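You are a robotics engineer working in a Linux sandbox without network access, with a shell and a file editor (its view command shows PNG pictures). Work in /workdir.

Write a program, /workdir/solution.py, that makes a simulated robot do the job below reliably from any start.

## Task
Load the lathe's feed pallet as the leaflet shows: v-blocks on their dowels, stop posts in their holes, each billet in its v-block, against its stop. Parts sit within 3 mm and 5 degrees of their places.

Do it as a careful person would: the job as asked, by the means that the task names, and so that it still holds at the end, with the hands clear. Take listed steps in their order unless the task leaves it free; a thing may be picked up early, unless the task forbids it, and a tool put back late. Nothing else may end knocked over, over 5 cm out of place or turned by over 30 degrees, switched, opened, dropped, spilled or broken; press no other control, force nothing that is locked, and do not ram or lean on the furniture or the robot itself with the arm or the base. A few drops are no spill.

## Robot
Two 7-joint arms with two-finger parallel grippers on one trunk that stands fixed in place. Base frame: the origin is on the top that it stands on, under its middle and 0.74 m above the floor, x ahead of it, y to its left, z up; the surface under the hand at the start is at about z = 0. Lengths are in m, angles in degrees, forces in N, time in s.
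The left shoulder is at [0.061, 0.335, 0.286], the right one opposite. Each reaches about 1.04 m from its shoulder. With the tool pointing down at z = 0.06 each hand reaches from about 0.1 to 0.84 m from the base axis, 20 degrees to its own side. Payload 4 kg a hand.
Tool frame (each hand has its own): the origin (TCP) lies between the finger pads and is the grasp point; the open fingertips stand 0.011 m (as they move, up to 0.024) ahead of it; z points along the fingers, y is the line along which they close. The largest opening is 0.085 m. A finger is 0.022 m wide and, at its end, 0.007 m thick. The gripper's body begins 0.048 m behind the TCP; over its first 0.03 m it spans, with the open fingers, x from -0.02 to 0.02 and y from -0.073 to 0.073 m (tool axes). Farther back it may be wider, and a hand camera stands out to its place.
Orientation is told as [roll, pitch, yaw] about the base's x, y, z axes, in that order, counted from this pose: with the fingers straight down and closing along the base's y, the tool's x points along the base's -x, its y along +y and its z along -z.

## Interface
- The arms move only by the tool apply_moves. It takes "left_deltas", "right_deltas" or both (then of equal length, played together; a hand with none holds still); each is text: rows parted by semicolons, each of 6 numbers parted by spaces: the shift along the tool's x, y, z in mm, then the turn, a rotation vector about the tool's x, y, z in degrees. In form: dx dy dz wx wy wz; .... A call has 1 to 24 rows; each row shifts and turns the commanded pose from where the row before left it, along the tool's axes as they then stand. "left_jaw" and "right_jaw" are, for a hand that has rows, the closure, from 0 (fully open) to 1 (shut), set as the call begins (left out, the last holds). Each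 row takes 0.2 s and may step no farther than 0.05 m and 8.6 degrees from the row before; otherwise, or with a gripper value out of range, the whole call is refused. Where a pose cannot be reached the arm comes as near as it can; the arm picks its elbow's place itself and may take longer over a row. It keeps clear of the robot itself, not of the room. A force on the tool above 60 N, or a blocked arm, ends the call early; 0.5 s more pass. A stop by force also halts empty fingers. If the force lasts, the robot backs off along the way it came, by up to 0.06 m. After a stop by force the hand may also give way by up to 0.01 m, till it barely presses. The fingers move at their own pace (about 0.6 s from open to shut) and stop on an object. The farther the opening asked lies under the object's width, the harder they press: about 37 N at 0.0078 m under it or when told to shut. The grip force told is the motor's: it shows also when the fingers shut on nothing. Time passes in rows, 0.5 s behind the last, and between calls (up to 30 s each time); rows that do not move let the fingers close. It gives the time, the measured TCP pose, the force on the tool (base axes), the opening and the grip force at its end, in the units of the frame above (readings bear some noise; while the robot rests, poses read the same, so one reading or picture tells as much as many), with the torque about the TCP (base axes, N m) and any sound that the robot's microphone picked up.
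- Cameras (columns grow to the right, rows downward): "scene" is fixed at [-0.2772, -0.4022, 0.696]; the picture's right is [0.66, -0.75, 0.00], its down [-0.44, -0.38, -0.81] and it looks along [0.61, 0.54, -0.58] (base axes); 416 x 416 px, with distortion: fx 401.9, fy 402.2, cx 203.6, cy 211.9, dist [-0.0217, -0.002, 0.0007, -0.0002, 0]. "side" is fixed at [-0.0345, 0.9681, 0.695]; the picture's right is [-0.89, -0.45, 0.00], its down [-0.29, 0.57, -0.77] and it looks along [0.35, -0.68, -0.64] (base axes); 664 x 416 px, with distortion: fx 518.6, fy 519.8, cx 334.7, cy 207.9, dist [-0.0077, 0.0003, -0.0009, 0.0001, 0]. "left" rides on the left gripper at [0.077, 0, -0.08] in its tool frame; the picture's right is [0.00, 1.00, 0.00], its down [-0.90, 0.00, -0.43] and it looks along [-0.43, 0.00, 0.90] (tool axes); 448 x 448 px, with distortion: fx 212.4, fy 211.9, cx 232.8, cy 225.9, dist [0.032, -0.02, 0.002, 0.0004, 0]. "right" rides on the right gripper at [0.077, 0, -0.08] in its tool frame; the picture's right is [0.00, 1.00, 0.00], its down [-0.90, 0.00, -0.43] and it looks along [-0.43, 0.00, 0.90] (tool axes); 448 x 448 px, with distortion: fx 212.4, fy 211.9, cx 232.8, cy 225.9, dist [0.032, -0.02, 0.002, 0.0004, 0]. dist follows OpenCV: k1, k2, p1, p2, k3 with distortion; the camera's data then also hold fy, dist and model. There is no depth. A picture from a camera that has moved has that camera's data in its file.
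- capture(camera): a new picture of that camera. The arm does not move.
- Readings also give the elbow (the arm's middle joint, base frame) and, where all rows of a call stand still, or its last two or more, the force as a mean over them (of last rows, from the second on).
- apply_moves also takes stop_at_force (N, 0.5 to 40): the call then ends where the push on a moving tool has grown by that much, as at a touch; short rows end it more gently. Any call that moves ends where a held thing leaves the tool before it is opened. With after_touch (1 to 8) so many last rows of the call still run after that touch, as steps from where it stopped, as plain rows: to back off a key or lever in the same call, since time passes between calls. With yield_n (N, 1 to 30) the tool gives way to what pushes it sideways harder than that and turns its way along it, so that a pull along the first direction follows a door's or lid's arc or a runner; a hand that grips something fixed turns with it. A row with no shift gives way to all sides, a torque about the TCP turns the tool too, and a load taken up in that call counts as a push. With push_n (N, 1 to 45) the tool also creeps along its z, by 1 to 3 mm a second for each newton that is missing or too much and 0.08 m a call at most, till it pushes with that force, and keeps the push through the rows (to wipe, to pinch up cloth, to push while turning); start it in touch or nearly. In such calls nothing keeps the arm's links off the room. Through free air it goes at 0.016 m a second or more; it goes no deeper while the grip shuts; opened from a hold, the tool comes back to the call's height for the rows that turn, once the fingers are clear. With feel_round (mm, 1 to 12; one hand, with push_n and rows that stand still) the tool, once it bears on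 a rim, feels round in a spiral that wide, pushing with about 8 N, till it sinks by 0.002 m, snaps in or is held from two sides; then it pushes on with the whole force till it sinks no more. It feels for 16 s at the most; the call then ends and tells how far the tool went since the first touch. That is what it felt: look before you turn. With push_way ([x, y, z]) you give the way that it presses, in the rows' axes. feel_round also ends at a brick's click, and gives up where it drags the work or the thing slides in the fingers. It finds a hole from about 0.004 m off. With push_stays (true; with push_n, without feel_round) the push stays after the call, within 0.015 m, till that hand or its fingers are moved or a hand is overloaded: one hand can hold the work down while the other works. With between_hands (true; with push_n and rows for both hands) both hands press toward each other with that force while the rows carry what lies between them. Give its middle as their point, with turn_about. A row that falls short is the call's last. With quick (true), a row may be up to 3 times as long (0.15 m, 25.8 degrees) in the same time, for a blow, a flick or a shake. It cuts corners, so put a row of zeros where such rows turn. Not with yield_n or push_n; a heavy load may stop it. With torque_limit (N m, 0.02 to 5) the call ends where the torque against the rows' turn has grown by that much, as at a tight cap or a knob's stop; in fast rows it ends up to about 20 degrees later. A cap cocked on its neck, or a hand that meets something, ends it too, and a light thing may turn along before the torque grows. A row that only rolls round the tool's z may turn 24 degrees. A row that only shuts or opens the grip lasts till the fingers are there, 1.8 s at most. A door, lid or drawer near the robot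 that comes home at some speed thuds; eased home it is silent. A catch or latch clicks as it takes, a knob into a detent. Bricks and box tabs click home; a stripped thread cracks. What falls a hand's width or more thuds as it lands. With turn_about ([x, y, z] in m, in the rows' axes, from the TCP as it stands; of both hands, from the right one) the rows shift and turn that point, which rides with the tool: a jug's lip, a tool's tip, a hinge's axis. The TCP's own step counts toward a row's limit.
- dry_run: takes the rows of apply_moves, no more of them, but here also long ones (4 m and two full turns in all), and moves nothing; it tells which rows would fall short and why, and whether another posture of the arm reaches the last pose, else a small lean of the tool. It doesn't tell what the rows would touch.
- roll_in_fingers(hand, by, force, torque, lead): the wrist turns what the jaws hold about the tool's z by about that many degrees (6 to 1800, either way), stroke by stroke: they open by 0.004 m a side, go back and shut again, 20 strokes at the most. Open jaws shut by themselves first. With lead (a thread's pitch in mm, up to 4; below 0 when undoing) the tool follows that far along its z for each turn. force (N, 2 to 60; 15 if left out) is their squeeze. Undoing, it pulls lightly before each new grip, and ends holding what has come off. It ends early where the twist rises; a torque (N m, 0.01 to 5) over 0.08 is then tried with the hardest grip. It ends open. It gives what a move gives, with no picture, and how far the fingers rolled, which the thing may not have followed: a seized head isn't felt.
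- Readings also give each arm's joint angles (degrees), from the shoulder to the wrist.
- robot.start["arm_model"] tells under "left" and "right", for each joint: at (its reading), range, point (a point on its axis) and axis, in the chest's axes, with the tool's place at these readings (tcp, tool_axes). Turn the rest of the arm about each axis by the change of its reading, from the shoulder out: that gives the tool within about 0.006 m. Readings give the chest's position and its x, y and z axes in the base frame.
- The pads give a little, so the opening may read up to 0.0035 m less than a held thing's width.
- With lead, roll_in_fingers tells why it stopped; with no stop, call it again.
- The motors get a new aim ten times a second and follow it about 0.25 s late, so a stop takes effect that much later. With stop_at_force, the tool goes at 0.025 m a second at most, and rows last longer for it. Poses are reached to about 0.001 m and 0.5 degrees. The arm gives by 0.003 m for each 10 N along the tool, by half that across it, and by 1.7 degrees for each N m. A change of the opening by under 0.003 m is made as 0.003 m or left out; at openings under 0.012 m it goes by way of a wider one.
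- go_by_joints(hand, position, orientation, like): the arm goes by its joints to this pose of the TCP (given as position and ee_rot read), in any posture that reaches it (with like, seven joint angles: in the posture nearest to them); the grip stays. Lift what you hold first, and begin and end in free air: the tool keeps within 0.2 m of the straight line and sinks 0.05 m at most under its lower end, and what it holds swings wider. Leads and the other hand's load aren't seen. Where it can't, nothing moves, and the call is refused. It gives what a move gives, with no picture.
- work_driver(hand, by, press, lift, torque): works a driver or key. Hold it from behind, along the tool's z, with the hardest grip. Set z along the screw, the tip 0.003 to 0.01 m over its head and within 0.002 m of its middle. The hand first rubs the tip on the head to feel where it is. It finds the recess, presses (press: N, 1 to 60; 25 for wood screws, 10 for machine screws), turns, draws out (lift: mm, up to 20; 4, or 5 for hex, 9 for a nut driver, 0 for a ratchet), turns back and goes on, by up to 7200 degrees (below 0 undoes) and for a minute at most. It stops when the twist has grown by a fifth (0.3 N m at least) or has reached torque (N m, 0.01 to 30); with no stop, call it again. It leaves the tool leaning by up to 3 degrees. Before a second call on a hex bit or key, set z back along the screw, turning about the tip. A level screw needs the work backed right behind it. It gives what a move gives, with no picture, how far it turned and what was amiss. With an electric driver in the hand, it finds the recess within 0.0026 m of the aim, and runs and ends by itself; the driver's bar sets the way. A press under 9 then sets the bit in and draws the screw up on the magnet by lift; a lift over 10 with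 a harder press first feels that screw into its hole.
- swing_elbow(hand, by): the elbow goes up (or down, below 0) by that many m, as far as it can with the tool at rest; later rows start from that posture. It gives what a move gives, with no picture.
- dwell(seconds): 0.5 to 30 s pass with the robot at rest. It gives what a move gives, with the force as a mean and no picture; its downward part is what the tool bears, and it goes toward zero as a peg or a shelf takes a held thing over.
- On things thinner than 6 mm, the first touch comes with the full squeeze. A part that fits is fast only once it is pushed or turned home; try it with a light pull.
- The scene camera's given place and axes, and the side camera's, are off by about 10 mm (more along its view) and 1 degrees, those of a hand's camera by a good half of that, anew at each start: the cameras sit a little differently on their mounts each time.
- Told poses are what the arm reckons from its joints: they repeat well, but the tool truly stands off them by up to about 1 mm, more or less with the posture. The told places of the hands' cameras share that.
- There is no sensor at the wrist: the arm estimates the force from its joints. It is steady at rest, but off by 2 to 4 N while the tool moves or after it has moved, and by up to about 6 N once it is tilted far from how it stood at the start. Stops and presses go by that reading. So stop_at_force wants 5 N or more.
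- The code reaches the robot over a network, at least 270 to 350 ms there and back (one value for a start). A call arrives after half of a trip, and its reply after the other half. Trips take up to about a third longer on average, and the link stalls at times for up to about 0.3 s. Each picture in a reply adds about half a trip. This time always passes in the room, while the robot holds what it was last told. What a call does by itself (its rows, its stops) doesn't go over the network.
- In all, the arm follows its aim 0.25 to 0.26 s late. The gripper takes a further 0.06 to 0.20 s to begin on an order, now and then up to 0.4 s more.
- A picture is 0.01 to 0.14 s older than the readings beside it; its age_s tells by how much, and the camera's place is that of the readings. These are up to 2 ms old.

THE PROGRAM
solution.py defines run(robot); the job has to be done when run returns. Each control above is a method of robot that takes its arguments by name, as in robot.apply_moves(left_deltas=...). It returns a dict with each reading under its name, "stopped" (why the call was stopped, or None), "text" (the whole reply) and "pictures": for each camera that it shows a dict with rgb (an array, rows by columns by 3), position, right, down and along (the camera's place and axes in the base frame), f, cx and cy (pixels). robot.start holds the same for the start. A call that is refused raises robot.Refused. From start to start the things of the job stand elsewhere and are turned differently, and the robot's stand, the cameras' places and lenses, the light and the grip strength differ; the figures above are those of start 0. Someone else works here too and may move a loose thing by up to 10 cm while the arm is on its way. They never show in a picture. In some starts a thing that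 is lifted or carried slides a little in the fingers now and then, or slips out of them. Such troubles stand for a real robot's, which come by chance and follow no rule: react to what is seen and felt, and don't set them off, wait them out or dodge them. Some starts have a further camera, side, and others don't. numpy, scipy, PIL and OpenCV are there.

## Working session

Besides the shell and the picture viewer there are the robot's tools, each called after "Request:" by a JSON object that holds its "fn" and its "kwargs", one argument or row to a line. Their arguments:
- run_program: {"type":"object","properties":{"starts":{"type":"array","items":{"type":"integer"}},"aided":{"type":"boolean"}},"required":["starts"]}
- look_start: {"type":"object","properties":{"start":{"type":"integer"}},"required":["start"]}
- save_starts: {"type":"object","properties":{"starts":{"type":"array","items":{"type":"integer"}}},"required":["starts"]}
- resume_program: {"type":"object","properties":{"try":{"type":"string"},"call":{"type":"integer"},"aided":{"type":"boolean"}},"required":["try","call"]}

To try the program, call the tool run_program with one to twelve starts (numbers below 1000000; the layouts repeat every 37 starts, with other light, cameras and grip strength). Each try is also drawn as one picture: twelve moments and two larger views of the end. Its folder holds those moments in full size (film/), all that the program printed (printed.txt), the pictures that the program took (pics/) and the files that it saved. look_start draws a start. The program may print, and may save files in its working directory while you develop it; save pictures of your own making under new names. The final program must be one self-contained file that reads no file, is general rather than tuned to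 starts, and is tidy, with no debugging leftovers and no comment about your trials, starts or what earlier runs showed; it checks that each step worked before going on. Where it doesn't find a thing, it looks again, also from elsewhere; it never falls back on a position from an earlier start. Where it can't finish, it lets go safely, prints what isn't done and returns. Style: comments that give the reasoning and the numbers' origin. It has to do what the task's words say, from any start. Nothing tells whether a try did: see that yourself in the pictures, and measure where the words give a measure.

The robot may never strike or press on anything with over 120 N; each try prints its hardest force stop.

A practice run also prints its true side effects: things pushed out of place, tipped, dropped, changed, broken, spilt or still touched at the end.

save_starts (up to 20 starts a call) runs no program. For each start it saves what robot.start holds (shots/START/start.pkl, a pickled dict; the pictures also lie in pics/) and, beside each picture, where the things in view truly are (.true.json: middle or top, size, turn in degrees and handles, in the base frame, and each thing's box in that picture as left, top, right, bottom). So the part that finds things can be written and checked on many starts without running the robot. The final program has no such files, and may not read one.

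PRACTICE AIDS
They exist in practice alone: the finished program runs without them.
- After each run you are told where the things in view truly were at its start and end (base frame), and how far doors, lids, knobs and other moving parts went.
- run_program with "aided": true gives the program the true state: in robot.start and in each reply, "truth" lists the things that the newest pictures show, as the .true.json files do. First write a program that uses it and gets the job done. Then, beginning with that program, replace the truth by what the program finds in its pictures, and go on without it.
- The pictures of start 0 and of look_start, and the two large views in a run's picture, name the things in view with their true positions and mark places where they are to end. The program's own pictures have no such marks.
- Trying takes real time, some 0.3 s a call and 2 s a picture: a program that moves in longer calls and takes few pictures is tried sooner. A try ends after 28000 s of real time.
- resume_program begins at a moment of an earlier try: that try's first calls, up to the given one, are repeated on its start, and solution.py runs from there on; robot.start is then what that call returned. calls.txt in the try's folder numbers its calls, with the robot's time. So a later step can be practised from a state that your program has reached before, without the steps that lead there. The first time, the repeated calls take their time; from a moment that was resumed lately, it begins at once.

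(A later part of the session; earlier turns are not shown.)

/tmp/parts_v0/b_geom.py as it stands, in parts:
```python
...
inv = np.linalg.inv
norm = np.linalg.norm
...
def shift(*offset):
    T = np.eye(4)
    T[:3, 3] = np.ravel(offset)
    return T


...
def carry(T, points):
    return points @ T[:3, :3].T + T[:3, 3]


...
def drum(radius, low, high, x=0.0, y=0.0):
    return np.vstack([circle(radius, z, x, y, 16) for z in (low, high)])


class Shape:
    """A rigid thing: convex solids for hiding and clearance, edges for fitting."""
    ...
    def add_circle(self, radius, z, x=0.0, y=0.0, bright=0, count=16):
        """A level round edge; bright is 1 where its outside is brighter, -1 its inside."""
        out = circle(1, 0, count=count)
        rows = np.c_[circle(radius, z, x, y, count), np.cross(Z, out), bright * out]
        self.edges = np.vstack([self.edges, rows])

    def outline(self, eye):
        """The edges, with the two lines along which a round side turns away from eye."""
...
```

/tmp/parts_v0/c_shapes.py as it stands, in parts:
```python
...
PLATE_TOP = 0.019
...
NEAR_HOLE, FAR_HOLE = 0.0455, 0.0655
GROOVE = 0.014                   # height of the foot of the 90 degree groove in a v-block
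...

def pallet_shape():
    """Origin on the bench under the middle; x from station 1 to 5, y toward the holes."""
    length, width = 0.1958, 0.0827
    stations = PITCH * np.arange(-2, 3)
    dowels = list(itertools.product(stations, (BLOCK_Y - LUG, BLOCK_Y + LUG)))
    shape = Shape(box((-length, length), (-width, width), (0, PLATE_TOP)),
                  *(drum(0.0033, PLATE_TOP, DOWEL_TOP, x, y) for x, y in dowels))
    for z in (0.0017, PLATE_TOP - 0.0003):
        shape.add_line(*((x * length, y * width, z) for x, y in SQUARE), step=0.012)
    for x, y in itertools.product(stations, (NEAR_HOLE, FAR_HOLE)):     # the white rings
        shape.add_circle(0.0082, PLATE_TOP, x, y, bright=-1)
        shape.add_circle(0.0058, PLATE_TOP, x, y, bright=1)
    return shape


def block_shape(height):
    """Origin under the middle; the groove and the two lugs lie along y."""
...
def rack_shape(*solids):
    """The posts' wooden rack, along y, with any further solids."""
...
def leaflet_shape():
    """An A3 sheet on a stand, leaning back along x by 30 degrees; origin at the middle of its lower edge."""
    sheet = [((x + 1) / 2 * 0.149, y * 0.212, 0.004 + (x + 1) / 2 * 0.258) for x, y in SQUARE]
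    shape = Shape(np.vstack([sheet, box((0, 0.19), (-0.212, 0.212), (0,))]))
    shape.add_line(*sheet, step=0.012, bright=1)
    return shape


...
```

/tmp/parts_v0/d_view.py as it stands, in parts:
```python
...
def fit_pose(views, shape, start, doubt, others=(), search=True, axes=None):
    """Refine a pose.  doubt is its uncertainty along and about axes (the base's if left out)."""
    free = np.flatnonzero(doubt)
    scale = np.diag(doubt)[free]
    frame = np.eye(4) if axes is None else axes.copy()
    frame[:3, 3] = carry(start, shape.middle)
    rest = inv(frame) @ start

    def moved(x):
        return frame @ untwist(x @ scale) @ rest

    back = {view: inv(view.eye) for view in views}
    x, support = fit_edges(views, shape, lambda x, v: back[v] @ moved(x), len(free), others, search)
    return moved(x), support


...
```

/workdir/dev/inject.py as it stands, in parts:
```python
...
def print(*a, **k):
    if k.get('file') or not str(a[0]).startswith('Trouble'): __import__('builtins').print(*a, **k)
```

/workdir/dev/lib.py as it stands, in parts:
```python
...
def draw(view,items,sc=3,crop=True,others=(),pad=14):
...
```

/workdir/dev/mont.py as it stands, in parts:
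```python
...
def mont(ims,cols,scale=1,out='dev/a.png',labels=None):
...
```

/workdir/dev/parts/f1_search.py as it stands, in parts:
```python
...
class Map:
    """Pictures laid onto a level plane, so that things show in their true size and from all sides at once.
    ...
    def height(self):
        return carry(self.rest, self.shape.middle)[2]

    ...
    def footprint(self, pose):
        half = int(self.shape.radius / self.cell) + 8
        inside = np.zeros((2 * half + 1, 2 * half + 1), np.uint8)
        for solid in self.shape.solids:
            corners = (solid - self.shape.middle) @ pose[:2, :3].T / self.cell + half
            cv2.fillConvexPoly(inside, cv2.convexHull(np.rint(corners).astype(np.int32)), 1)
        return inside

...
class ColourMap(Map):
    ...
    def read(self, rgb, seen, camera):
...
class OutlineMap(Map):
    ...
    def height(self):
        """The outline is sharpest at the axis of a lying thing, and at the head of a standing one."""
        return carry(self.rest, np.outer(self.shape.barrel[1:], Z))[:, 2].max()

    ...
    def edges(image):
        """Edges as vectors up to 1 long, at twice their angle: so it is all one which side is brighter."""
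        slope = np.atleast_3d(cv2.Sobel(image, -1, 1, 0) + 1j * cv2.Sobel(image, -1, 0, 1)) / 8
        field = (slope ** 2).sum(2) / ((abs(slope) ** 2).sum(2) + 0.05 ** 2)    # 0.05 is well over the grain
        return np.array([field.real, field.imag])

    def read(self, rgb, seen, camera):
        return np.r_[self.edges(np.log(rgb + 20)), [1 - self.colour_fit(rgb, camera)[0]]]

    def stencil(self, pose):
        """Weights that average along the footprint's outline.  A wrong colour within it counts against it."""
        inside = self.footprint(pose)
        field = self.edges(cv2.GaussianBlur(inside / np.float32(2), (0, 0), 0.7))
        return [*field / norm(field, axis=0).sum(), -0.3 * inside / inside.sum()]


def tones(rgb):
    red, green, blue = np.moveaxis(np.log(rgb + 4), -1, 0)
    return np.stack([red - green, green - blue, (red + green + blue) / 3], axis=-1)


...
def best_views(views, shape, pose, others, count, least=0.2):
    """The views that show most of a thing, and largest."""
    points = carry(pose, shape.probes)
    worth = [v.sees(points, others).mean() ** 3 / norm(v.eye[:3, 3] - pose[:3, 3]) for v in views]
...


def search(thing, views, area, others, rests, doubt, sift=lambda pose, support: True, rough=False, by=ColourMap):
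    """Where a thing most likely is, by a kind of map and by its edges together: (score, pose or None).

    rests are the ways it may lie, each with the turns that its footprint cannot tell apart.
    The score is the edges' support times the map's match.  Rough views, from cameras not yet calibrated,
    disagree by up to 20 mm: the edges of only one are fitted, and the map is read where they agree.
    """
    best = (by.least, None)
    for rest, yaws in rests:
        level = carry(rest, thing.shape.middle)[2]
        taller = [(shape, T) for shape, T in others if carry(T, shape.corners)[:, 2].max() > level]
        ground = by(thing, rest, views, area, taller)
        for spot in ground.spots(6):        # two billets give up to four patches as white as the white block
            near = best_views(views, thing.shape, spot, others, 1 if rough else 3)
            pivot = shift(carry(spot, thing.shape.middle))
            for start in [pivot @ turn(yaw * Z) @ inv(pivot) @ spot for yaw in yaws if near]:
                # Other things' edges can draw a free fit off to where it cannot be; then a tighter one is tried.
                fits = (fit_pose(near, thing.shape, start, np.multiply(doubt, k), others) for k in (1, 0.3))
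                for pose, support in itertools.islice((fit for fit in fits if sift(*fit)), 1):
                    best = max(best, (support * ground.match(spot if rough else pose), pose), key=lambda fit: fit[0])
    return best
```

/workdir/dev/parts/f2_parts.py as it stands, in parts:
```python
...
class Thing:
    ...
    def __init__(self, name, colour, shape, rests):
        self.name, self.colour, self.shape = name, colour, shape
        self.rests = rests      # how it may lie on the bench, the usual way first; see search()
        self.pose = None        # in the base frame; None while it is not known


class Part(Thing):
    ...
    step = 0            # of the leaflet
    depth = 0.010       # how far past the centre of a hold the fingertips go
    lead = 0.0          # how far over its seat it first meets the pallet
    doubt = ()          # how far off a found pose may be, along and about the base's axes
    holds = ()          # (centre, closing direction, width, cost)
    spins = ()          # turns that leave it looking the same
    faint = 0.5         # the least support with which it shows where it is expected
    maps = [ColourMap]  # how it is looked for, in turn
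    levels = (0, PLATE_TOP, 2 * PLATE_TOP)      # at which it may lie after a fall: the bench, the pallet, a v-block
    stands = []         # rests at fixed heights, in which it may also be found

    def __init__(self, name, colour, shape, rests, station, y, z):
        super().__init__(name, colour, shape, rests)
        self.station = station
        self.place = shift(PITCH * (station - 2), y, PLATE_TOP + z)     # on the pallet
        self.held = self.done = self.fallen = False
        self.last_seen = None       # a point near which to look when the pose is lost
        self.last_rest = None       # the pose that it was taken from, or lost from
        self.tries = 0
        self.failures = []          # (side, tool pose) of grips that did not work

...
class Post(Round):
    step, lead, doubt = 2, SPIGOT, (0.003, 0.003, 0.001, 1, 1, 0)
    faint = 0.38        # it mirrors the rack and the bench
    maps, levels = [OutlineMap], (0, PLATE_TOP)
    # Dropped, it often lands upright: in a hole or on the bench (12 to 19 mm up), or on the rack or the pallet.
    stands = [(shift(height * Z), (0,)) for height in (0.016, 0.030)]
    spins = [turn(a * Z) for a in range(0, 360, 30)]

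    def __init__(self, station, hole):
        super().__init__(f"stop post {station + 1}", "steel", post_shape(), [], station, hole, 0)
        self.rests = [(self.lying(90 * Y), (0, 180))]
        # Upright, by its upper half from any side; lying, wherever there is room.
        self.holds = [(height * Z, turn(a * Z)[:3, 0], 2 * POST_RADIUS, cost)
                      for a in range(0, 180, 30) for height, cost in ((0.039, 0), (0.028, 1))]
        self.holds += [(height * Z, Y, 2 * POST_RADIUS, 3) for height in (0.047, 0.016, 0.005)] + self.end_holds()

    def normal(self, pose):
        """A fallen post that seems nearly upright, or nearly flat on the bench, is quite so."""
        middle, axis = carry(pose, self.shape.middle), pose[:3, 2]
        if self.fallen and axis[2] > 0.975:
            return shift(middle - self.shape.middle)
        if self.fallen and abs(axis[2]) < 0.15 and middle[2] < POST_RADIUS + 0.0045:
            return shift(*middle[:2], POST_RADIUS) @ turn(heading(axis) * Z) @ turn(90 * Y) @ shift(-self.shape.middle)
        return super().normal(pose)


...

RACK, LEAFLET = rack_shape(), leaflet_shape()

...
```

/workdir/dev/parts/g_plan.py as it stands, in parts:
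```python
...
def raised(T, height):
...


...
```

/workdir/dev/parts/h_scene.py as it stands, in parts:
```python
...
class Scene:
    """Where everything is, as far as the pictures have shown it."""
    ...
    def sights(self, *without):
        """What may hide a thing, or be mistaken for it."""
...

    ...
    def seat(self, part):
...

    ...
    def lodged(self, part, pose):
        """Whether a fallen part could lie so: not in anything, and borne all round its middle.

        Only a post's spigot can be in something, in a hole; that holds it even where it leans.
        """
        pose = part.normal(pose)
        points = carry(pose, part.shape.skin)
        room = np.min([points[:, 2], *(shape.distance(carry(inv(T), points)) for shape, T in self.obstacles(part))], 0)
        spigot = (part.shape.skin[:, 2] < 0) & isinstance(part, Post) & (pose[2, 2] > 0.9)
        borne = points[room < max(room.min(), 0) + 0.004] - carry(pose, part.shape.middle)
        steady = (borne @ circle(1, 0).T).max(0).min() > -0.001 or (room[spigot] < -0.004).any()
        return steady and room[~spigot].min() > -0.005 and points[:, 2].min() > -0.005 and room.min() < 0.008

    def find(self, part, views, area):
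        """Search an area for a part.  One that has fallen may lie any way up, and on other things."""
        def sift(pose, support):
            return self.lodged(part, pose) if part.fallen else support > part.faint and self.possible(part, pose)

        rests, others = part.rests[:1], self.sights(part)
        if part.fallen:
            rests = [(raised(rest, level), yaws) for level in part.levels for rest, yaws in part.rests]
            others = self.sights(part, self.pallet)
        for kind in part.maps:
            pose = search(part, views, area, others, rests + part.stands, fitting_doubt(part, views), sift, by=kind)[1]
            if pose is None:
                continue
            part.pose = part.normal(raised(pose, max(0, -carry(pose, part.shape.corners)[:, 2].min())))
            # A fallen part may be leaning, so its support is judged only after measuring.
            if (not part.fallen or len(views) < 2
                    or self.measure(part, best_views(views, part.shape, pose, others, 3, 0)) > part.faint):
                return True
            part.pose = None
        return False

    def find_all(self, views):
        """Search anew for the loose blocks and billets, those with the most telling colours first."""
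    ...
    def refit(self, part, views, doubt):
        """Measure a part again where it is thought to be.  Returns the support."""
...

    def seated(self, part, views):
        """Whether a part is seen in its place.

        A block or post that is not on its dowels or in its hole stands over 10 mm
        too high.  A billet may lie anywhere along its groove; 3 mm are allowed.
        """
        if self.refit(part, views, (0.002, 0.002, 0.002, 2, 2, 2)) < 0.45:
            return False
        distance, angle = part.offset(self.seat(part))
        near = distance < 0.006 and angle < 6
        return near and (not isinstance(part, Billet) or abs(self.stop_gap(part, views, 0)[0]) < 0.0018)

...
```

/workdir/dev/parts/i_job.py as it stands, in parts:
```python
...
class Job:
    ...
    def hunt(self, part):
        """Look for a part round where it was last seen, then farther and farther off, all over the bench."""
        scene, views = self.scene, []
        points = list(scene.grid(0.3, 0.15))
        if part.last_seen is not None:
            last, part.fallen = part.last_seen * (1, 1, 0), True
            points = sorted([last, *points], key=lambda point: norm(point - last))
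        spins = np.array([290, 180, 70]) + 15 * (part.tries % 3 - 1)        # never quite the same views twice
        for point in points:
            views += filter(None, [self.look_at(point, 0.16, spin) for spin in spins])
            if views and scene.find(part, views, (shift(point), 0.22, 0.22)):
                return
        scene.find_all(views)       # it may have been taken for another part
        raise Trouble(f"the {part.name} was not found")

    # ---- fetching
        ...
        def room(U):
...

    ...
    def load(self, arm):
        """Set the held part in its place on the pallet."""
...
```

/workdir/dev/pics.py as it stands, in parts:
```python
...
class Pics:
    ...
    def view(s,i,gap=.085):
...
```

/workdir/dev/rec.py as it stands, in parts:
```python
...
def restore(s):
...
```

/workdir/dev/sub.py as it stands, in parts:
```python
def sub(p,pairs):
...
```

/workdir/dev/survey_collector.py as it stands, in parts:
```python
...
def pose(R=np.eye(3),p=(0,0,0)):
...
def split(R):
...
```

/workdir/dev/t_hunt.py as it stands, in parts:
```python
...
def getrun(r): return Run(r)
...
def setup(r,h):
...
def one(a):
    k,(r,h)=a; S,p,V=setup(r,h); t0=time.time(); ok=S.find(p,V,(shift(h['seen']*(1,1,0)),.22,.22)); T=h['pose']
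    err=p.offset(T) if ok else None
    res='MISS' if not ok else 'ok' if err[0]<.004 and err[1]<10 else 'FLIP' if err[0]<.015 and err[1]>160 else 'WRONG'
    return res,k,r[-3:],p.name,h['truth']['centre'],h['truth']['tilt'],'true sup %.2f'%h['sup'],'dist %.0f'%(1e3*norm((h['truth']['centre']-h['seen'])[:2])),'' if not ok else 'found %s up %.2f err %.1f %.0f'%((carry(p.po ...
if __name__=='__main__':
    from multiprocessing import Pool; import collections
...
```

```bash
cd /workdir; cat > dev/x.py <<'E'
exec(open('/workdir/dev/t_hunt.py').read().split("def one(a)")[0])
ims=[];lab=[]
for d in sorted(glob.glob('/workdir/runs/035_*')):
    r=d.split('/')[-1]; R=getrun(r); seen=[]
    for h in pickle.load(open(d+'/state.pkl','rb'))['hunts']:
        if h['found'] is None: continue
        S,p=restore(h); c=carry(h['found'],p.shape.middle); caps=[i for i in R.caps if h['first']<i<=h['last']]
        ts=[t for i in caps for t in R.C[i-1][2]['truth'] if 'post' in t['name']]
        e=min(norm(c-t['centre']) for t in ts)
        if e>.004 and all(norm(c-s)>.01 for s in seen):
            seen.append(c); V=[R.view(i) for i in caps[-3:]]; v=best_views(V,p.shape,h['found'],(),1,-1)[0]
            ims.append(draw(v,[(p.shape,h['found'])],sc=3,pad=40)); lab.append('%s %d %.0f'%(r[-3:],h['first'],e*1e3)); print(lab[-1],c*1e3,len(caps),[l for l in R.log if l.startswith(str(h['last'])+' ') and 'search' in l][-1][:60])
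mont(ims,5,1,labels=lab)
E
python3 dev/x.py
```

```text
445 348 5 [346.33 -78.34  32.82] 3 355 916s search stop post 5 0.25 (350.6 -78.0 32.5) up(0.0 0
447 77 331 [309.   578.9   12.64] 3 83 190s search green v-block 0.66 (309.0 578.9 12.6) up(-0.0
447 394 256 [ 229.92 -109.2     8.  ] 3 401 1134s search stop post 1 0.18 (229.9 -109.2 9.2) up(-1.0
447 415 298 [408.56 -88.09  25.57] 3 422 1248s search stop post 1 0.16 (405.7 -89.2 27.2) up(-1.0
452 208 314 [ 526.29 -306.89    8.  ] 36 297 870s search stop post 2 0.13 (529.9 -310.0 5.9) up(-1.0 
467 194 496 [201.75 820.97   8.  ] 27 263 723s search stop post 2 0.14 (201.9 821.1 6.3) up(-1.0 -
467 272 319 [ 528.82 -110.6     8.  ] 30 344 1055s search stop post 2 0.16 (528.8 -110.6 4.4) up(-1.0
473 169 6 [441.27 201.42  13.06] 3 175 360s search stop post 1 0.17 (441.2 201.4 13.1) up(-1.0 
```

View /workdir/dev/a.png

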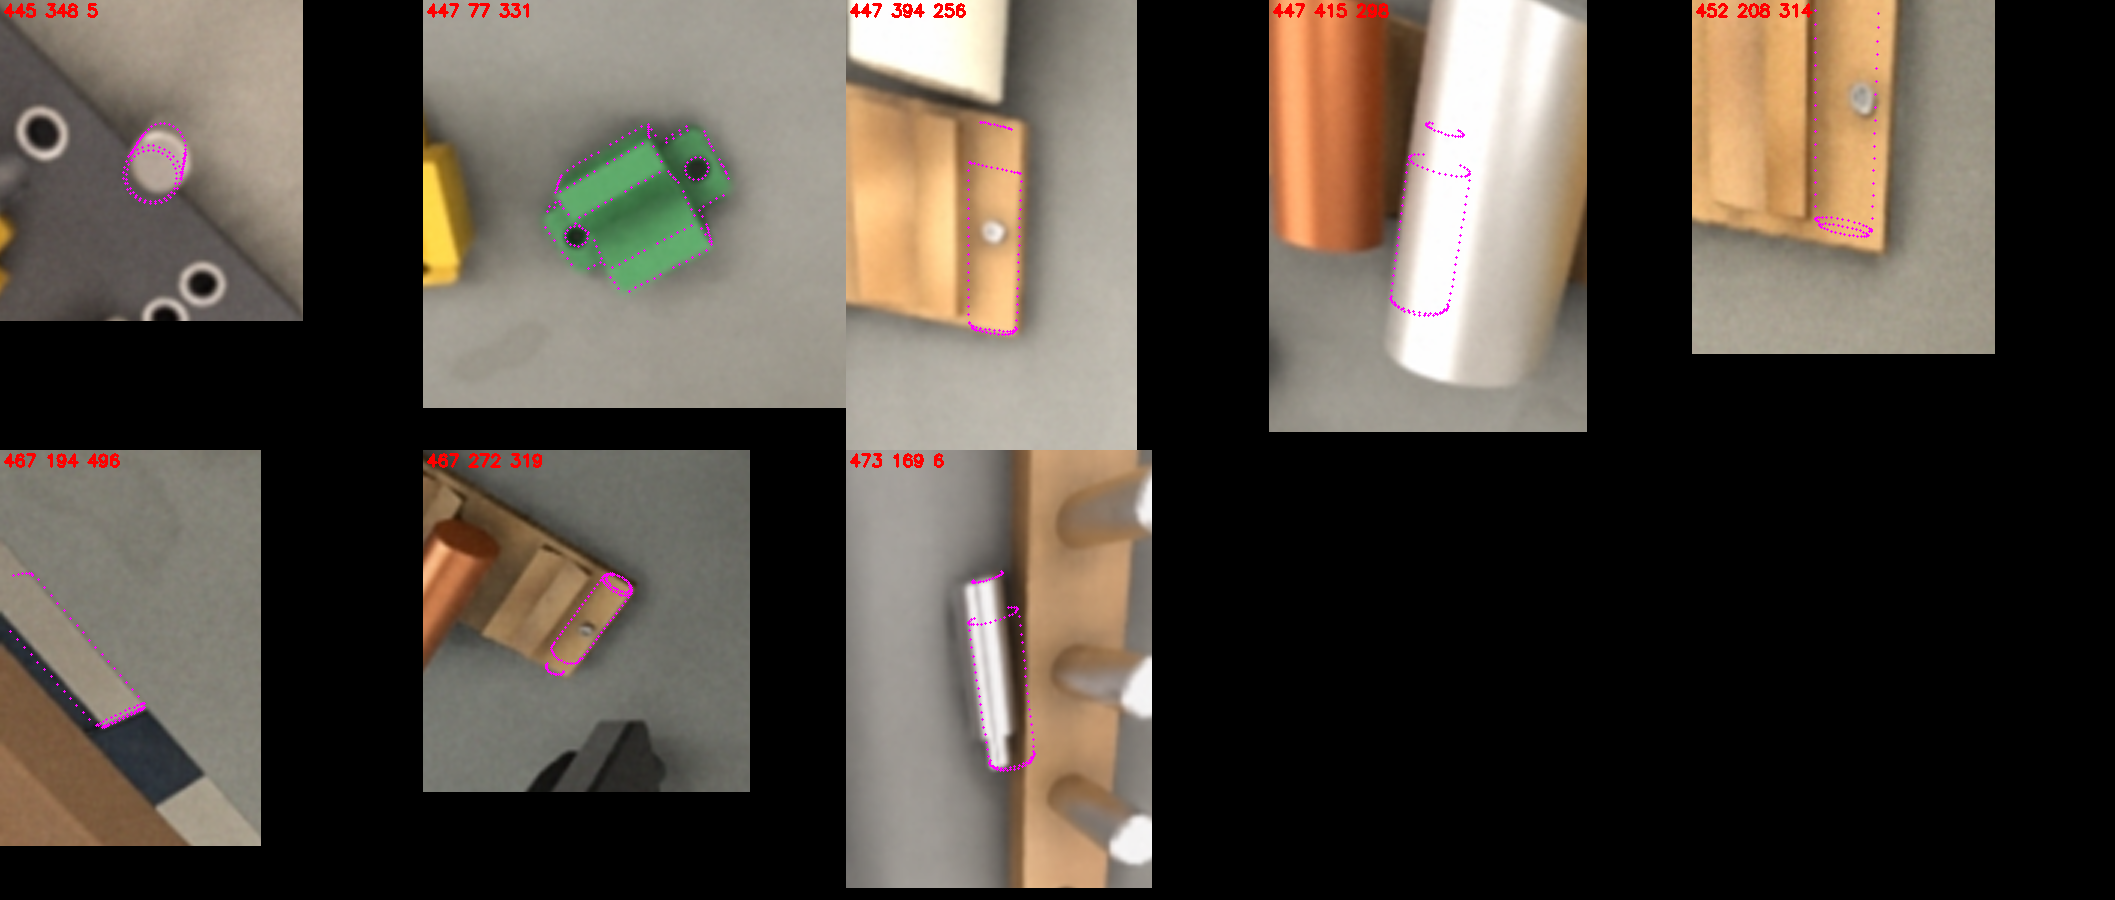

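```bash
cd /workdir; cat > dev/x.py <<'E'
import sys; sys.path.insert(0,'/workdir/dev')
from sub import sub
sub('c_shapes.py',[
('''def pallet_shape():''','''def add_ring(shape, x, y, z):
    """The white ring round a hole of the pallet."""
    shape.add_circle(0.0082, z, x, y, bright=-1)
    shape.add_circle(0.0058, z, x, y, bright=1)
    return shape


def pallet_shape():'''),
(('    for x, y in itertools.product(stations, (NEAR_HOLE','    return shape\n\n\ndef block'),'''    for x, y in itertools.product(stations, (NEAR_HOLE, FAR_HOLE)):
        add_ring(shape, x, y, PLATE_TOP)
''')])
sub('f2_parts.py',[
('RACK, LEAFLET = rack_shape(), leaflet_shape()','RACK, LEAFLET, RING = rack_shape(), leaflet_shape(), add_ring(Shape(drum(0.0085, -0.001, 0)), 0, 0, 0)'),
('''    maps, levels = [OutlineMap], (0, PLATE_TOP)
''','''    maps = [OutlineMap]
'''),
('''    levels = (0, PLATE_TOP, 2 * PLATE_TOP)      # at which it may lie after a fall: the bench, the pallet, a v-block
''',''),
('''        self.pose = None        # in the base frame; None while it is not known
''','''        self.pose = None        # in the base frame; None while it is not known
        self.fallen = False     # it may lie any way up, and on other things
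'''),
('self.held = self.done = self.fallen = False','self.held = self.done = False'),
])
sub('f1_search.py',[
(('        level = carry(rest, thing.shape.middle)[2]','        for spot in'),'''        # Known things are masked out, but for the flat-topped ones that a fallen part could lie on at this height.
        level = carry(rest, thing.shape.middle)[2] + 0.008 if thing.fallen else 0
        masked = [(shape, T) for shape, T in others if shape.barrel or carry(T, shape.corners)[:, 2].max() > level]
        ground = by(thing, rest, views, area, masked)
'''),
(('        """Weights that average along the footprint','def tones'),'''        """Weights that average along the footprint's outline.  A wrong colour on the crown counts against it."""
        inside = self.footprint(pose)
        field = self.edges(cv2.GaussianBlur(inside / np.float32(2), (0, 0), 0.7))
        crown = cv2.erode(inside, np.ones((5, 5)))      # the flanks mirror what stands beside it
        return [*field / norm(field, axis=0).sum(), -0.5 * crown / crown.sum()]


''')])
sub('d_view.py',[('''    free = np.flatnonzero(doubt)
''','''    if not views:
        return start, 0.0
    free = np.flatnonzero(doubt)
''')])
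sub('h_scene.py',[
('''            rests = [(raised(rest, level), yaws) for level in part.levels for rest, yaws in part.rests]
''','''            levels = (0, PLATE_TOP, PLATE_TOP + GROOVE + 0.003)     # on the bench, on the pallet, in a v-block
            rests = [(raised(rest, level), yaws) for level in levels for rest, yaws in part.rests]
'''),
('''        return steady and room[~spigot]''','''        on_bench = (abs(carry(inv(self.bench[0]), points.mean(0))[:2]) < np.add(self.bench[1:], 0.02)).all()
        return steady and on_bench and room[~spigot]'''),
('''        if self.refit(part, views, (0.002, 0.002, 0.002, 2, 2, 2)) < 0.45:
            return False
''','''        if isinstance(part, Post) and self.ring_shows(part, views) > 0.7:
            return False
        if self.refit(part, views, (0.002, 0.002, 0.002, 2, 2, 2)) < 0.45:
            return False
'''),
('''    def seated(self''','''    def ring_shows(self, post, views):
        """The support for the ring round a post's hole.  A post covers it; seen from above, the two look alike."""
        return fit_pose(views, RING, self.seat(post), (0.0007, 0.0007, 0, 0, 0, 0), self.sights(post, self.pallet))[1]

    def seated(self''')])
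sub('i_job.py',[
('''        scene.find_all(views)       # it may have been taken for another part
''','''        scene.find_all(views)       # it may have been taken for another part
        part.tries += 2             # three such rounds are enough
'''),
])
E
python3 dev/x.py
cat > dev/t_hunt3.py <<'E'
# Scene.find on the first three views of each hunt in the drop runs, against the true centres: t_hunt3.py glob [idx]
exec(open('/workdir/dev/t_hunt.py').read().split("def one(a)")[0])
def hunts3(pat):
    H=[]
    for d in sorted(glob.glob('/workdir/runs/'+pat)):
        old=[]
        for h in pickle.load(open(d+'/state.pkl','rb'))['hunts']:
            if h['seen'] is None: continue
            key=(h['part'],tuple(h['seen'].round(3)))
            if old.count(key)<2: H.append((d.split('/')[-1],h))
            old.append(key)
    return H
_fp=fit_pose; L=[]; _m=Map.match
def fit_pose(*a,**k):
    r=_fp(*a,**k); L.append([r[0],r[1],None]); return r
def match(s,pose): m=_m(s,pose); L[-1][2]=m; return m
Map.match=match
def one(a):
    k,(r,h)=a; S,p,V=setup(r,h); L.clear(); t0=time.time(); key='stop post' if isinstance(p,Post) else p.name
    known=[carry(q.pose,q.shape.middle) for q in S.parts if q is not p and q.pose is not None and type(q) is type(p)]
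    ts={tuple(t['centre']):t for v in V for t in v.truth if t['name']==key and t['centre'][2]>0 and all(norm(c-t['centre'])>.008 for c in known)}
    inside=[t for t in ts.values() if (abs(t['centre']-h['seen'])[:2]<.2).all()]
    ok=S.find(p,V,(shift(h['seen']*(1,1,0)),.22,.22)); dist=lambda U:min([norm(carry(U,p.shape.middle)-t['centre']) for t in ts.values()],default=1)
    e=dist(p.pose) if ok else None
    res=('MISS' if inside else 'none') if not ok else 'ok' if e<.004 else 'OFF' if e<.015 else 'FALSE'
    C=[(dist(U)<.02,s*m,s,m,(carry(U,p.shape.middle)*1e3).round().tolist()) for U,s,m in L if m is not None]
    return res,k,r[-3:],p.name,[(t['centre'],t['tilt']) for t in inside],'found %s up %.2f'%((carry(p.pose,p.shape.middle)*1e3).round(),p.pose[2,2]) if ok else '',time.time()-t0,C
if __name__=='__main__':
    from multiprocessing import Pool; import collections
    H=list(enumerate(hunts3(sys.argv[1]))); H=[H[int(i)] for i in sys.argv[2:]] or H
    with Pool(2) as P: A=P.map(one,H,2)
    print(collections.Counter(a[0] for a in A),'time',np.percentile([a[-2] for a in A],(50,100)))
    for a in A:
        if a[0] not in('ok','none') or len(sys.argv)>2: print(*a[:-2],'best true %.2f'%max([c[1] for c in a[-1] if c[0]],default=0))
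    print('true',np.sort([max(c[1] for c in a[-1] if c[0]) for a in A if any(c[0] for c in a[-1])])[:14])
    print('false',[(a[1],round(float(c[1]),2),c[4]) for a in A for c in sorted([c for c in a[-1] if not c[0]],key=lambda c:-c[1])[:1] if c[1]>.125])
E
timeout 570 python3 dev/t_hunt3.py '035_*' | cut -c1-900
```

```text
Counter({'ok': 45, 'none': 8, 'OFF': 2, 'MISS': 2, 'FALSE': 1}) time [15.41 23.21]
OFF 5 445 stop post 5 [([0.351, -0.078, 0.033], 0)] found [346. -78.  33.] up 1.00 best true 0.25
MISS 12 447 stop post 1 [([0.006, 0.052, 0.008], 90)]  best true 0.00
FALSE 15 447 stop post 1 [] found [409. -88.  26.] up 0.03 best true 0.00
OFF 45 473 stop post 1 [([0.439, 0.2, 0.008], 90)] found [441. 201.  13.] up -0.11 best true 0.15
MISS 51 473 stop post 1 [([0.389, -0.264, 0.008], 90)]  best true 0.08
true [0.08 0.15 0.15 0.17 0.17 0.19 0.2  0.2  0.2  0.21 0.22 0.22 0.23 0.23]
false [(15, 0.17, [406.0, -89.0, 27.0]), (30, 0.13, [465.0, 185.0, 38.0]), (36, 0.14, [306.0, 39.0, 35.0])]
```

```bash
cd /workdir; ls dev dev/parts; wc -l dev/parts/*; cat dev/build.sh; cat dev/t_hunt3.py
```

```text
dev:
a.png
b.png
ba.py
bak
base.py
brief.py
build.sh
cache
cal.pkl
cam.py
check.py
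data.py
gaps.py
he0.pkl
inject.py
kin0.py
lib.py
mkcal.py
mont.py
old_job.py
old_view.py
parts
pics.py
rec.py
replay.py
side0.png
side1.png
side2.png
stub.py
sub.py
survey_collector.py
t_begin.py
t_body.py
t_cand.py
t_fallen.py
t_find.py
t_fit.py
t_fit2.py
t_fix.py
t_fixt.py
t_holes.py
t_hunt.py
t_hunt2.py
t_hunt3.py
t_inhand.py
t_insp.py
t_insp2.py
t_meas.py
t_meas0.py
t_model.py
t_plan.py
t_scene.py
t_shove.py
t_vis.py
tab.py
x.py
x2.py
x_capture.py

dev/parts:
a_head.py
b_geom.py
c_shapes.py
d_view.py
e_arm.py
f1_search.py
f2_parts.py
g_plan.py
h_scene.py
i_job.py
   19 dev/parts/a_head.py
  160 dev/parts/b_geom.py
  142 dev/parts/c_shapes.py
  228 dev/parts/d_view.py
  207 dev/parts/e_arm.py
  185 dev/parts/f1_search.py
  148 dev/parts/f2_parts.py
  189 dev/parts/g_plan.py
  272 dev/parts/h_scene.py
  449 dev/parts/i_job.py
 1999 total
#!/bin/bash
# build.sh final|dev|inject "KINDS=Post;CHANCE=(1,.5);ORACLE=1;LAST_STEP=2"
cd /workdir; cat dev/parts/*.py > solution.py
[ "$1" != final ] && cat dev/stub.py >> solution.py
[ "$1" == inject ] && cat dev/inject.py >> solution.py && echo "$2" >> solution.py
tar czf dev/bak/$(date +%d%H%M%S).tgz dev/parts
python3 -c "import ast;ast.parse(open('solution.py').read())" && wc -l solution.py
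# Scene.find on the first three views of each hunt in the drop runs, against the true centres: t_hunt3.py glob [idx]
exec(open('/workdir/dev/t_hunt.py').read().split("def one(a)")[0])
def hunts3(pat):
    H=[]
    for d in sorted(glob.glob('/workdir/runs/'+pat)):
        old=[]
        for h in pickle.load(open(d+'/state.pkl','rb'))['hunts']:
            if h['seen'] is None: continue
            key=(h['part'],tuple(h['seen'].round(3)))
            if old.count(key)<2: H.append((d.split('/')[-1],h))
            old.append(key)
    return H
_fp=fit_pose; L=[]; _m=Map.match
def fit_pose(*a,**k):
    r=_fp(*a,**k); L.append([r[0],r[1],None]); return r
def match(s,pose): m=_m(s,pose); L[-1][2]=m; return m
Map.match=match
def one(a):
    k,(r,h)=a; S,p,V=setup(r,h); L.clear(); t0=time.time(); key='stop post' if isinstance(p,Post) else p.name
    known=[carry(q.pose,q.shape.middle) for q in S.parts if q is not p and q.pose is not None and type(q) is type(p)]
    ts={tuple(t['centre']):t for v in V for t in v.truth if t['name']==key and t['centre'][2]>0 and all(norm(c-t['centre'])>.008 for c in known)}
    inside=[t for t in ts.values() if (abs(t['centre']-h['seen'])[:2]<.2).all()]
    ok=S.find(p,V,(shift(h['seen']*(1,1,0)),.22,.22)); dist=lambda U:min([norm(carry(U,p.shape.middle)-t['centre']) for t in ts.values()],default=1)
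    e=dist(p.pose) if ok else None
    res=('MISS' if inside else 'none') if not ok else 'ok' if e<.004 else 'OFF' if e<.015 else 'FALSE'
    C=[(dist(U)<.02,s*m,s,m,(carry(U,p.shape.middle)*1e3).round().tolist()) for U,s,m in L if m is not None]
    return res,k,r[-3:],p.name,[(t['centre'],t['tilt']) for t in inside],'found %s up %.2f'%((carry(p.pose,p.shape.middle)*1e3).round(),p.pose[2,2]) if ok else '',time.time()-t0,C
if __name__=='__main__':
    from multiprocessing import Pool; import collections
    H=list(enumerate(hunts3(sys.argv[1]))); H=[H[int(i)] for i in sys.argv[2:]] or H
    with Pool(2) as P: A=P.map(one,H,2)
    print(collections.Counter(a[0] for a in A),'time',np.percentile([a[-2] for a in A],(50,100)))
    for a in A:
        if a[0] not in('ok','none') or len(sys.argv)>2: print(*a[:-2],'best true %.2f'%max([c[1] for c in a[-1] if c[0]],default=0))
    print('true',np.sort([max(c[1] for c in a[-1] if c[0]) for a in A if any(c[0] for c in a[-1])])[:14])
    print('false',[(a[1],round(float(c[1]),2),c[4]) for a in A for c in sorted([c for c in a[-1] if not c[0]],key=lambda c:-c[1])[:1] if c[1]>.125])
```

```bash
cd /workdir; cat dev/parts/a_head.py dev/parts/b_geom.py dev/parts/c_shapes.py
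```

```text
"""Load the lathe's feed pallet: five v-blocks, five stop posts, five billets.

Everything is found with the two hand cameras, by fitting the edges of solid
models to the pictures.  Each part is then fetched with a grip chosen for reach
and clearance, measured again in the fingers above its place, set down against
a force limit and inspected.  Lengths are in m, angles in degrees, forces in N.
"""
import itertools
from collections import namedtuple
from contextlib import suppress
from functools import cached_property, lru_cache

import cv2
import numpy as np
from scipy.ndimage import maximum_filter
from scipy.spatial import ConvexHull
from scipy.spatial.distance import cdist
from scipy.spatial.transform import Rotation

# ------------------------------------------------------------------ geometry

X, Y, Z = np.eye(3)
inv = np.linalg.inv
norm = np.linalg.norm


def unit(v):
    return np.asarray(v, float) / np.maximum(norm(v, axis=-1, keepdims=True), 1e-12)


def wrap(angle):
    return (angle + 180) % 360 - 180


def heading(v):
    return np.degrees(np.arctan2(v[1], v[0]))


def angle_about(a, b, axis):
    return np.degrees(np.arctan2(np.cross(a, b) @ axis, a @ b))


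def shift(*offset):
    T = np.eye(4)
    T[:3, 3] = np.ravel(offset)
    return T


def turn(vector):
    """Pose that turns by a rotation vector in degrees."""
    T = np.eye(4)
    T[:3, :3] = cv2.Rodrigues(np.radians(np.asarray(vector, float)))[0]
    return T


def twist(T):
    """Shift and rotation vector of a pose, as six numbers."""
    return np.r_[T[:3, 3], Rotation.from_matrix(T[:3, :3]).as_rotvec(degrees=True)]


def untwist(six):
    T = turn(six[3:])
    T[:3, 3] = six[:3]
    return T


def carry(T, points):
    return points @ T[:3, :3].T + T[:3, 3]


def apart(A, B):
    """Distance and angle between two poses."""
    six = twist(inv(A) @ B)
    return norm(six[:3]), norm(six[3:])


def box(xs, ys, zs):
    return np.array(list(itertools.product(xs, ys, zs)), float)


def circle(radius, z, x=0.0, y=0.0, count=24):
    a = np.linspace(0, 2 * np.pi, count, endpoint=False)
    return np.c_[x + radius * np.cos(a), y + radius * np.sin(a), np.full(count, z)]


def drum(radius, low, high, x=0.0, y=0.0):
    return np.vstack([circle(radius, z, x, y, 16) for z in (low, high)])


class Shape:
    """A rigid thing: convex solids for hiding and clearance, edges for fitting."""

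    def __init__(self, *solids):
        self.solids = solids
        self.planes = [np.unique(ConvexHull(s).equations.round(6), axis=0) for s in solids]
        self.corners = np.vstack(solids)
        self.low, self.high = self.corners.min(0), self.corners.max(0)
        self.middle = (self.low + self.high) / 2
        self.radius = norm(self.corners - self.middle, axis=1).max()
        self.edges = np.empty((0, 9))   # point, direction, way to the brighter side (or 0)
        self.barrel = None              # radius, bottom and top of a round side along z

    def add_line(self, *corners, step=0.003, bright=0):
        """Straight edges, without their rounded ends; bright is 1 where the side of their middle is brighter."""
        for a, b in zip(np.array(corners[:-1]), np.array(corners[1:])):
            count = max(1, round(norm(b - a) / step) - 1)
            inward = bright * unit(np.mean(corners, axis=0) - (a + b) / 2)
            for k in np.arange(1, count + 1) / (count + 1):
                self.edges = np.vstack([self.edges, np.r_[a + k * (b - a), unit(b - a), inward]])

    def add_circle(self, radius, z, x=0.0, y=0.0, bright=0, count=16):
        """A level round edge; bright is 1 where its outside is brighter, -1 its inside."""
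        out = circle(1, 0, count=count)
        rows = np.c_[circle(radius, z, x, y, count), np.cross(Z, out), bright * out]
        self.edges = np.vstack([self.edges, rows])

    def outline(self, eye):
        """The edges, with the two lines along which a round side turns away from eye."""
        if self.barrel is None:
            return self.edges
        radius, low, high = self.barrel
        spread = np.degrees(np.arccos(radius / max(norm(eye[:2]), 1.01 * radius)))
        heights = np.linspace(low, high, int((high - low) / 0.003) + 2)[1:-1]
        rows = np.zeros((2, len(heights), 9))
        for row, a in zip(rows, np.radians(heading(eye) + np.array([-spread, spread]))):
            row[:, :2], row[:, 2], row[:, 5] = (radius * np.cos(a), radius * np.sin(a)), heights, 1
        return np.vstack([self.edges, *rows])

    def distance(self, points):
        """How far points lie outside (never overestimated); below 0 inside."""
        return np.min([(points @ p[:, :3].T + p[:, 3]).max(1) for p in self.planes], axis=0)

    def hides(self, eye, points, grow):
        """Which points the shape, grown by a margin, hides from eye."""
        hidden = np.zeros(len(points), bool)
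        for p in self.planes:
            outside = p[:, :3] @ eye + p[:, 3] - grow
            rate = (points - eye) @ p[:, :3].T + 1e-12
            crossing = -outside / rate
            enter = np.where(rate < 0, crossing, 0).max(1)
            leave = np.where(rate > 0, crossing, 1).min(1)
            hidden |= enter < np.minimum(leave, 1)
        return hidden

    @cached_property
    def skins(self):
        """Points on each solid's surface, about a fifth of its size apart."""
        weights = np.array([w for w in itertools.product(range(6), repeat=3) if sum(w) == 5]) / 5
        skins = []
        for solid in self.solids:
            points = np.vstack([solid, *weights @ solid[ConvexHull(solid).simplices]])
            cell = np.clip(np.ptp(solid, axis=0) / 4, 0.002, 0.012)
            skins.append(points[np.unique(np.round(points / cell), axis=0, return_index=True)[1]])
        return skins

    @cached_property
    def skin(self):
        points = np.vstack(self.skins)
        return points[self.distance(points) > -1e-4]

    @cached_property
    def probes(self):
        """Some fifty points spread evenly over the surface."""
        return self.skin[np.unique(np.round(self.skin / self.radius * 4), axis=0, return_index=True)[1]]


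def clearance(points, obstacles, enough=0.05):
    """The least distance from points to obstacles, given as (shape, pose); at most enough."""
    middle = (points.min(0) + points.max(0)) / 2
    radius = norm(points.max(0) - middle)
    for shape, T in obstacles:
        if norm(carry(T, shape.middle) - middle) < radius + shape.radius + enough:
            local = (points - T[:3, 3]) @ T[:3, :3]
            local = local[((local > shape.low - abs(enough)) & (local < shape.high + abs(enough))).all(1)]
            if len(local):
                enough = min(enough, shape.distance(local).min())
    return enough


# ---------------------------------------------------------------- the things
# Sizes were measured on close pictures of the parts and by touching the bench.

PLATE_TOP = 0.019
DOWEL_TOP = 0.030
PITCH = 0.076                    # between the pallet's stations, along its x
BLOCK_Y = -0.0025                # a v-block's middle on the pallet; its dowels are LUG either side
LUG = 0.028
NEAR_HOLE, FAR_HOLE = 0.0455, 0.0655
GROOVE = 0.014                   # height of the foot of the 90 degree groove in a v-block
POST_RADIUS, POST_LENGTH, SPIGOT = 0.008, 0.065, 0.012
RACK_TOP, RACK_HOLES = 0.017, 0.044 * np.arange(-2, 3)
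SQUARE = [(-1, -1), (1, -1), (1, 1), (-1, 1), (-1, -1)]

# The leaflet's plan, stations 1 to 5: v-block and its height; billet, its length and diameter.
PLAN = [("blue", 0.033, "aluminium", 0.120, 0.045),
        ("green", 0.026, "copper", 0.080, 0.028),
        ("red", 0.031, "nylon", 0.120, 0.040),
        ("yellow", 0.028, "steel", 0.080, 0.032),
        ("white", 0.025, "brass", 0.120, 0.025)]


def add_ring(shape, x, y, z):
    """The white ring round a hole of the pallet."""
    shape.add_circle(0.0082, z, x, y, bright=-1)
    shape.add_circle(0.0058, z, x, y, bright=1)
    return shape


def pallet_shape():
    """Origin on the bench under the middle; x from station 1 to 5, y toward the holes."""
    length, width = 0.1958, 0.0827
    stations = PITCH * np.arange(-2, 3)
    dowels = list(itertools.product(stations, (BLOCK_Y - LUG, BLOCK_Y + LUG)))
    shape = Shape(box((-length, length), (-width, width), (0, PLATE_TOP)),
                  *(drum(0.0033, PLATE_TOP, DOWEL_TOP, x, y) for x, y in dowels))
    for z in (0.0017, PLATE_TOP - 0.0003):
        shape.add_line(*((x * length, y * width, z) for x, y in SQUARE), step=0.012)
    for x, y in itertools.product(stations, (NEAR_HOLE, FAR_HOLE)):
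        add_ring(shape, x, y, PLATE_TOP)
    return shape


def block_shape(height):
    """Origin under the middle; the groove and the two lugs lie along y."""
    side, end, lug_side, lug_end, lug_top = 0.024, 0.020, 0.015, 0.037, 0.006
    mouth = height - GROOVE
    halves = [np.array([(s * x, y, z) for y in (-end, end) for x, z in
                        ((0, 0), (side, 0), (side, height), (mouth, height), (0, GROOVE))]) for s in (-1, 1)]
    shape = Shape(*halves, box((-lug_side, lug_side), (-lug_end, lug_end), (0, lug_top)))
    for s, t in itertools.product((-1, 1), repeat=2):
        def line(*corners):
            shape.add_line(*((s * x, t * y, z) for x, y, z in corners))
        line((0, end, GROOVE), (mouth, end, height), (side, end, height), (side, end, 0), (lug_side, end, 0))
        for x, z in ((side, 0), (side, height), (mouth, height)):
            line((x, 0, z), (x, end, z))
        for z in (0, lug_top):
            line((lug_side, end, z), (lug_side, lug_end - 0.002, z))
            line((lug_side - 0.002, lug_end, z), (0, lug_end, z))
    for y in (-LUG, LUG):
        shape.add_circle(0.0045, lug_top, 0, y, bright=1)
    return shape


def billet_shape(length, diameter):
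    """Origin in the middle, axis along z."""
    shape = Shape(drum(diameter / 2, -length / 2, length / 2))
    shape.barrel = (diameter / 2, -length / 2, length / 2)
    for z in (-length / 2, length / 2):
        shape.add_circle(diameter / 2 - 0.0005, z, count=32)
    return shape


def post_shape():
    """Origin at the shoulder that the post stands on, axis along z, spigot below, top chamfered."""
    top = POST_LENGTH - SPIGOT
    face, rim = (0.0069, top), (POST_RADIUS - 0.0001, top - 0.0014)
    shape = Shape(np.vstack([drum(POST_RADIUS, 0, rim[1]), circle(*face, count=16)]), drum(0.005, -SPIGOT, 0))
    shape.barrel = (POST_RADIUS, 0, rim[1])
    for radius, z in (face, rim, (POST_RADIUS - 0.0002, 0.0006), (0.0047, 0.0006 - SPIGOT)):
        shape.add_circle(radius, z, count=32)
    return shape


def rack_shape(*solids):
    """The posts' wooden rack, along y, with any further solids."""
    length, width = 0.107, 0.015
    shape = Shape(box((-width, width), (-length, length), (0, RACK_TOP)), *solids)
    for z in (0, RACK_TOP):
        shape.add_line(*((x * width, y * length, z) for x, y in SQUARE), step=0.006)
    return shape


def full_rack_shape():
    """The rack with its five posts, which tell it from other wooden things."""
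    top = RACK_TOP + POST_LENGTH - SPIGOT
    shape = rack_shape(*(drum(POST_RADIUS - 0.001, RACK_TOP, top, 0, y) for y in RACK_HOLES))
    for y in RACK_HOLES:
        shape.add_circle(POST_RADIUS - 0.0005, top, 0, y)
    shape.middle[2] = 0.012     # the height at which its colour is looked for
    return shape


def leaflet_shape():
    """An A3 sheet on a stand, leaning back along x by 30 degrees; origin at the middle of its lower edge."""
    sheet = [((x + 1) / 2 * 0.149, y * 0.212, 0.004 + (x + 1) / 2 * 0.258) for x, y in SQUARE]
    shape = Shape(np.vstack([sheet, box((0, 0.19), (-0.212, 0.212), (0,))]))
    shape.add_line(*sheet, step=0.012, bright=1)
    return shape


def fingertip(gap):
    """How far the fingertips stand ahead of the TCP: they swing on 57 mm links."""
    return np.sqrt(0.05715 ** 2 - (gap / 2 - 0.0049) ** 2) - 0.0326


@lru_cache(maxsize=None)
def hand_shape(gap_mm):
    """The gripper, its camera and the wrist, in the tool frame."""
    pad, tip = gap_mm / 2000, fingertip(gap_mm / 1000)
    finger = [(pad, tip), (pad + 0.007, tip), (pad + 0.012, tip - 0.009),
              (pad + 0.015, tip - 0.038), (pad, tip - 0.038)]
    knuckle = [(pad + 0.002, tip - 0.038), (pad + 0.015, tip - 0.038), (pad + 0.031, tip - 0.047),
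               (pad + 0.031, tip - 0.056), (pad + 0.002, tip - 0.056)]
    links = [(pad + 0.001, tip - 0.052), (pad + 0.031, tip - 0.052), (0.068, -0.070),
             (0.068, -0.093), (0.006, -0.080)]
    solids = [np.array([(x, s * y, z) for x in (-half, half) for y, z in profile])
              for s in (-1, 1) for profile, half in ((finger, 0.011), (knuckle, 0.014), (links, 0.020))]
    palm = np.vstack([box((-0.02, 0.02), (-0.02, 0.02), (-0.062,)), drum(0.039, -0.145, -0.085)])
    return Shape(*solids, palm,
                 box((-0.060, -0.035), (-0.022, 0.022), (-0.118, -0.075)),     # box opposite the camera
                 box((0.030, 0.078), (-0.047, 0.047), (-0.175, -0.135)),       # the wrist's own sensor head
                 drum(0.040, -0.340, -0.145),
                 box((0.035, 0.102), (-0.022, 0.022), (-0.112, -0.072)))       # camera on its bracket


@lru_cache(maxsize=None)
def finger_shape(gap_mm):
    """The part of the hand that its own camera sees."""
    return Shape(*hand_shape(gap_mm).solids[:6])
```

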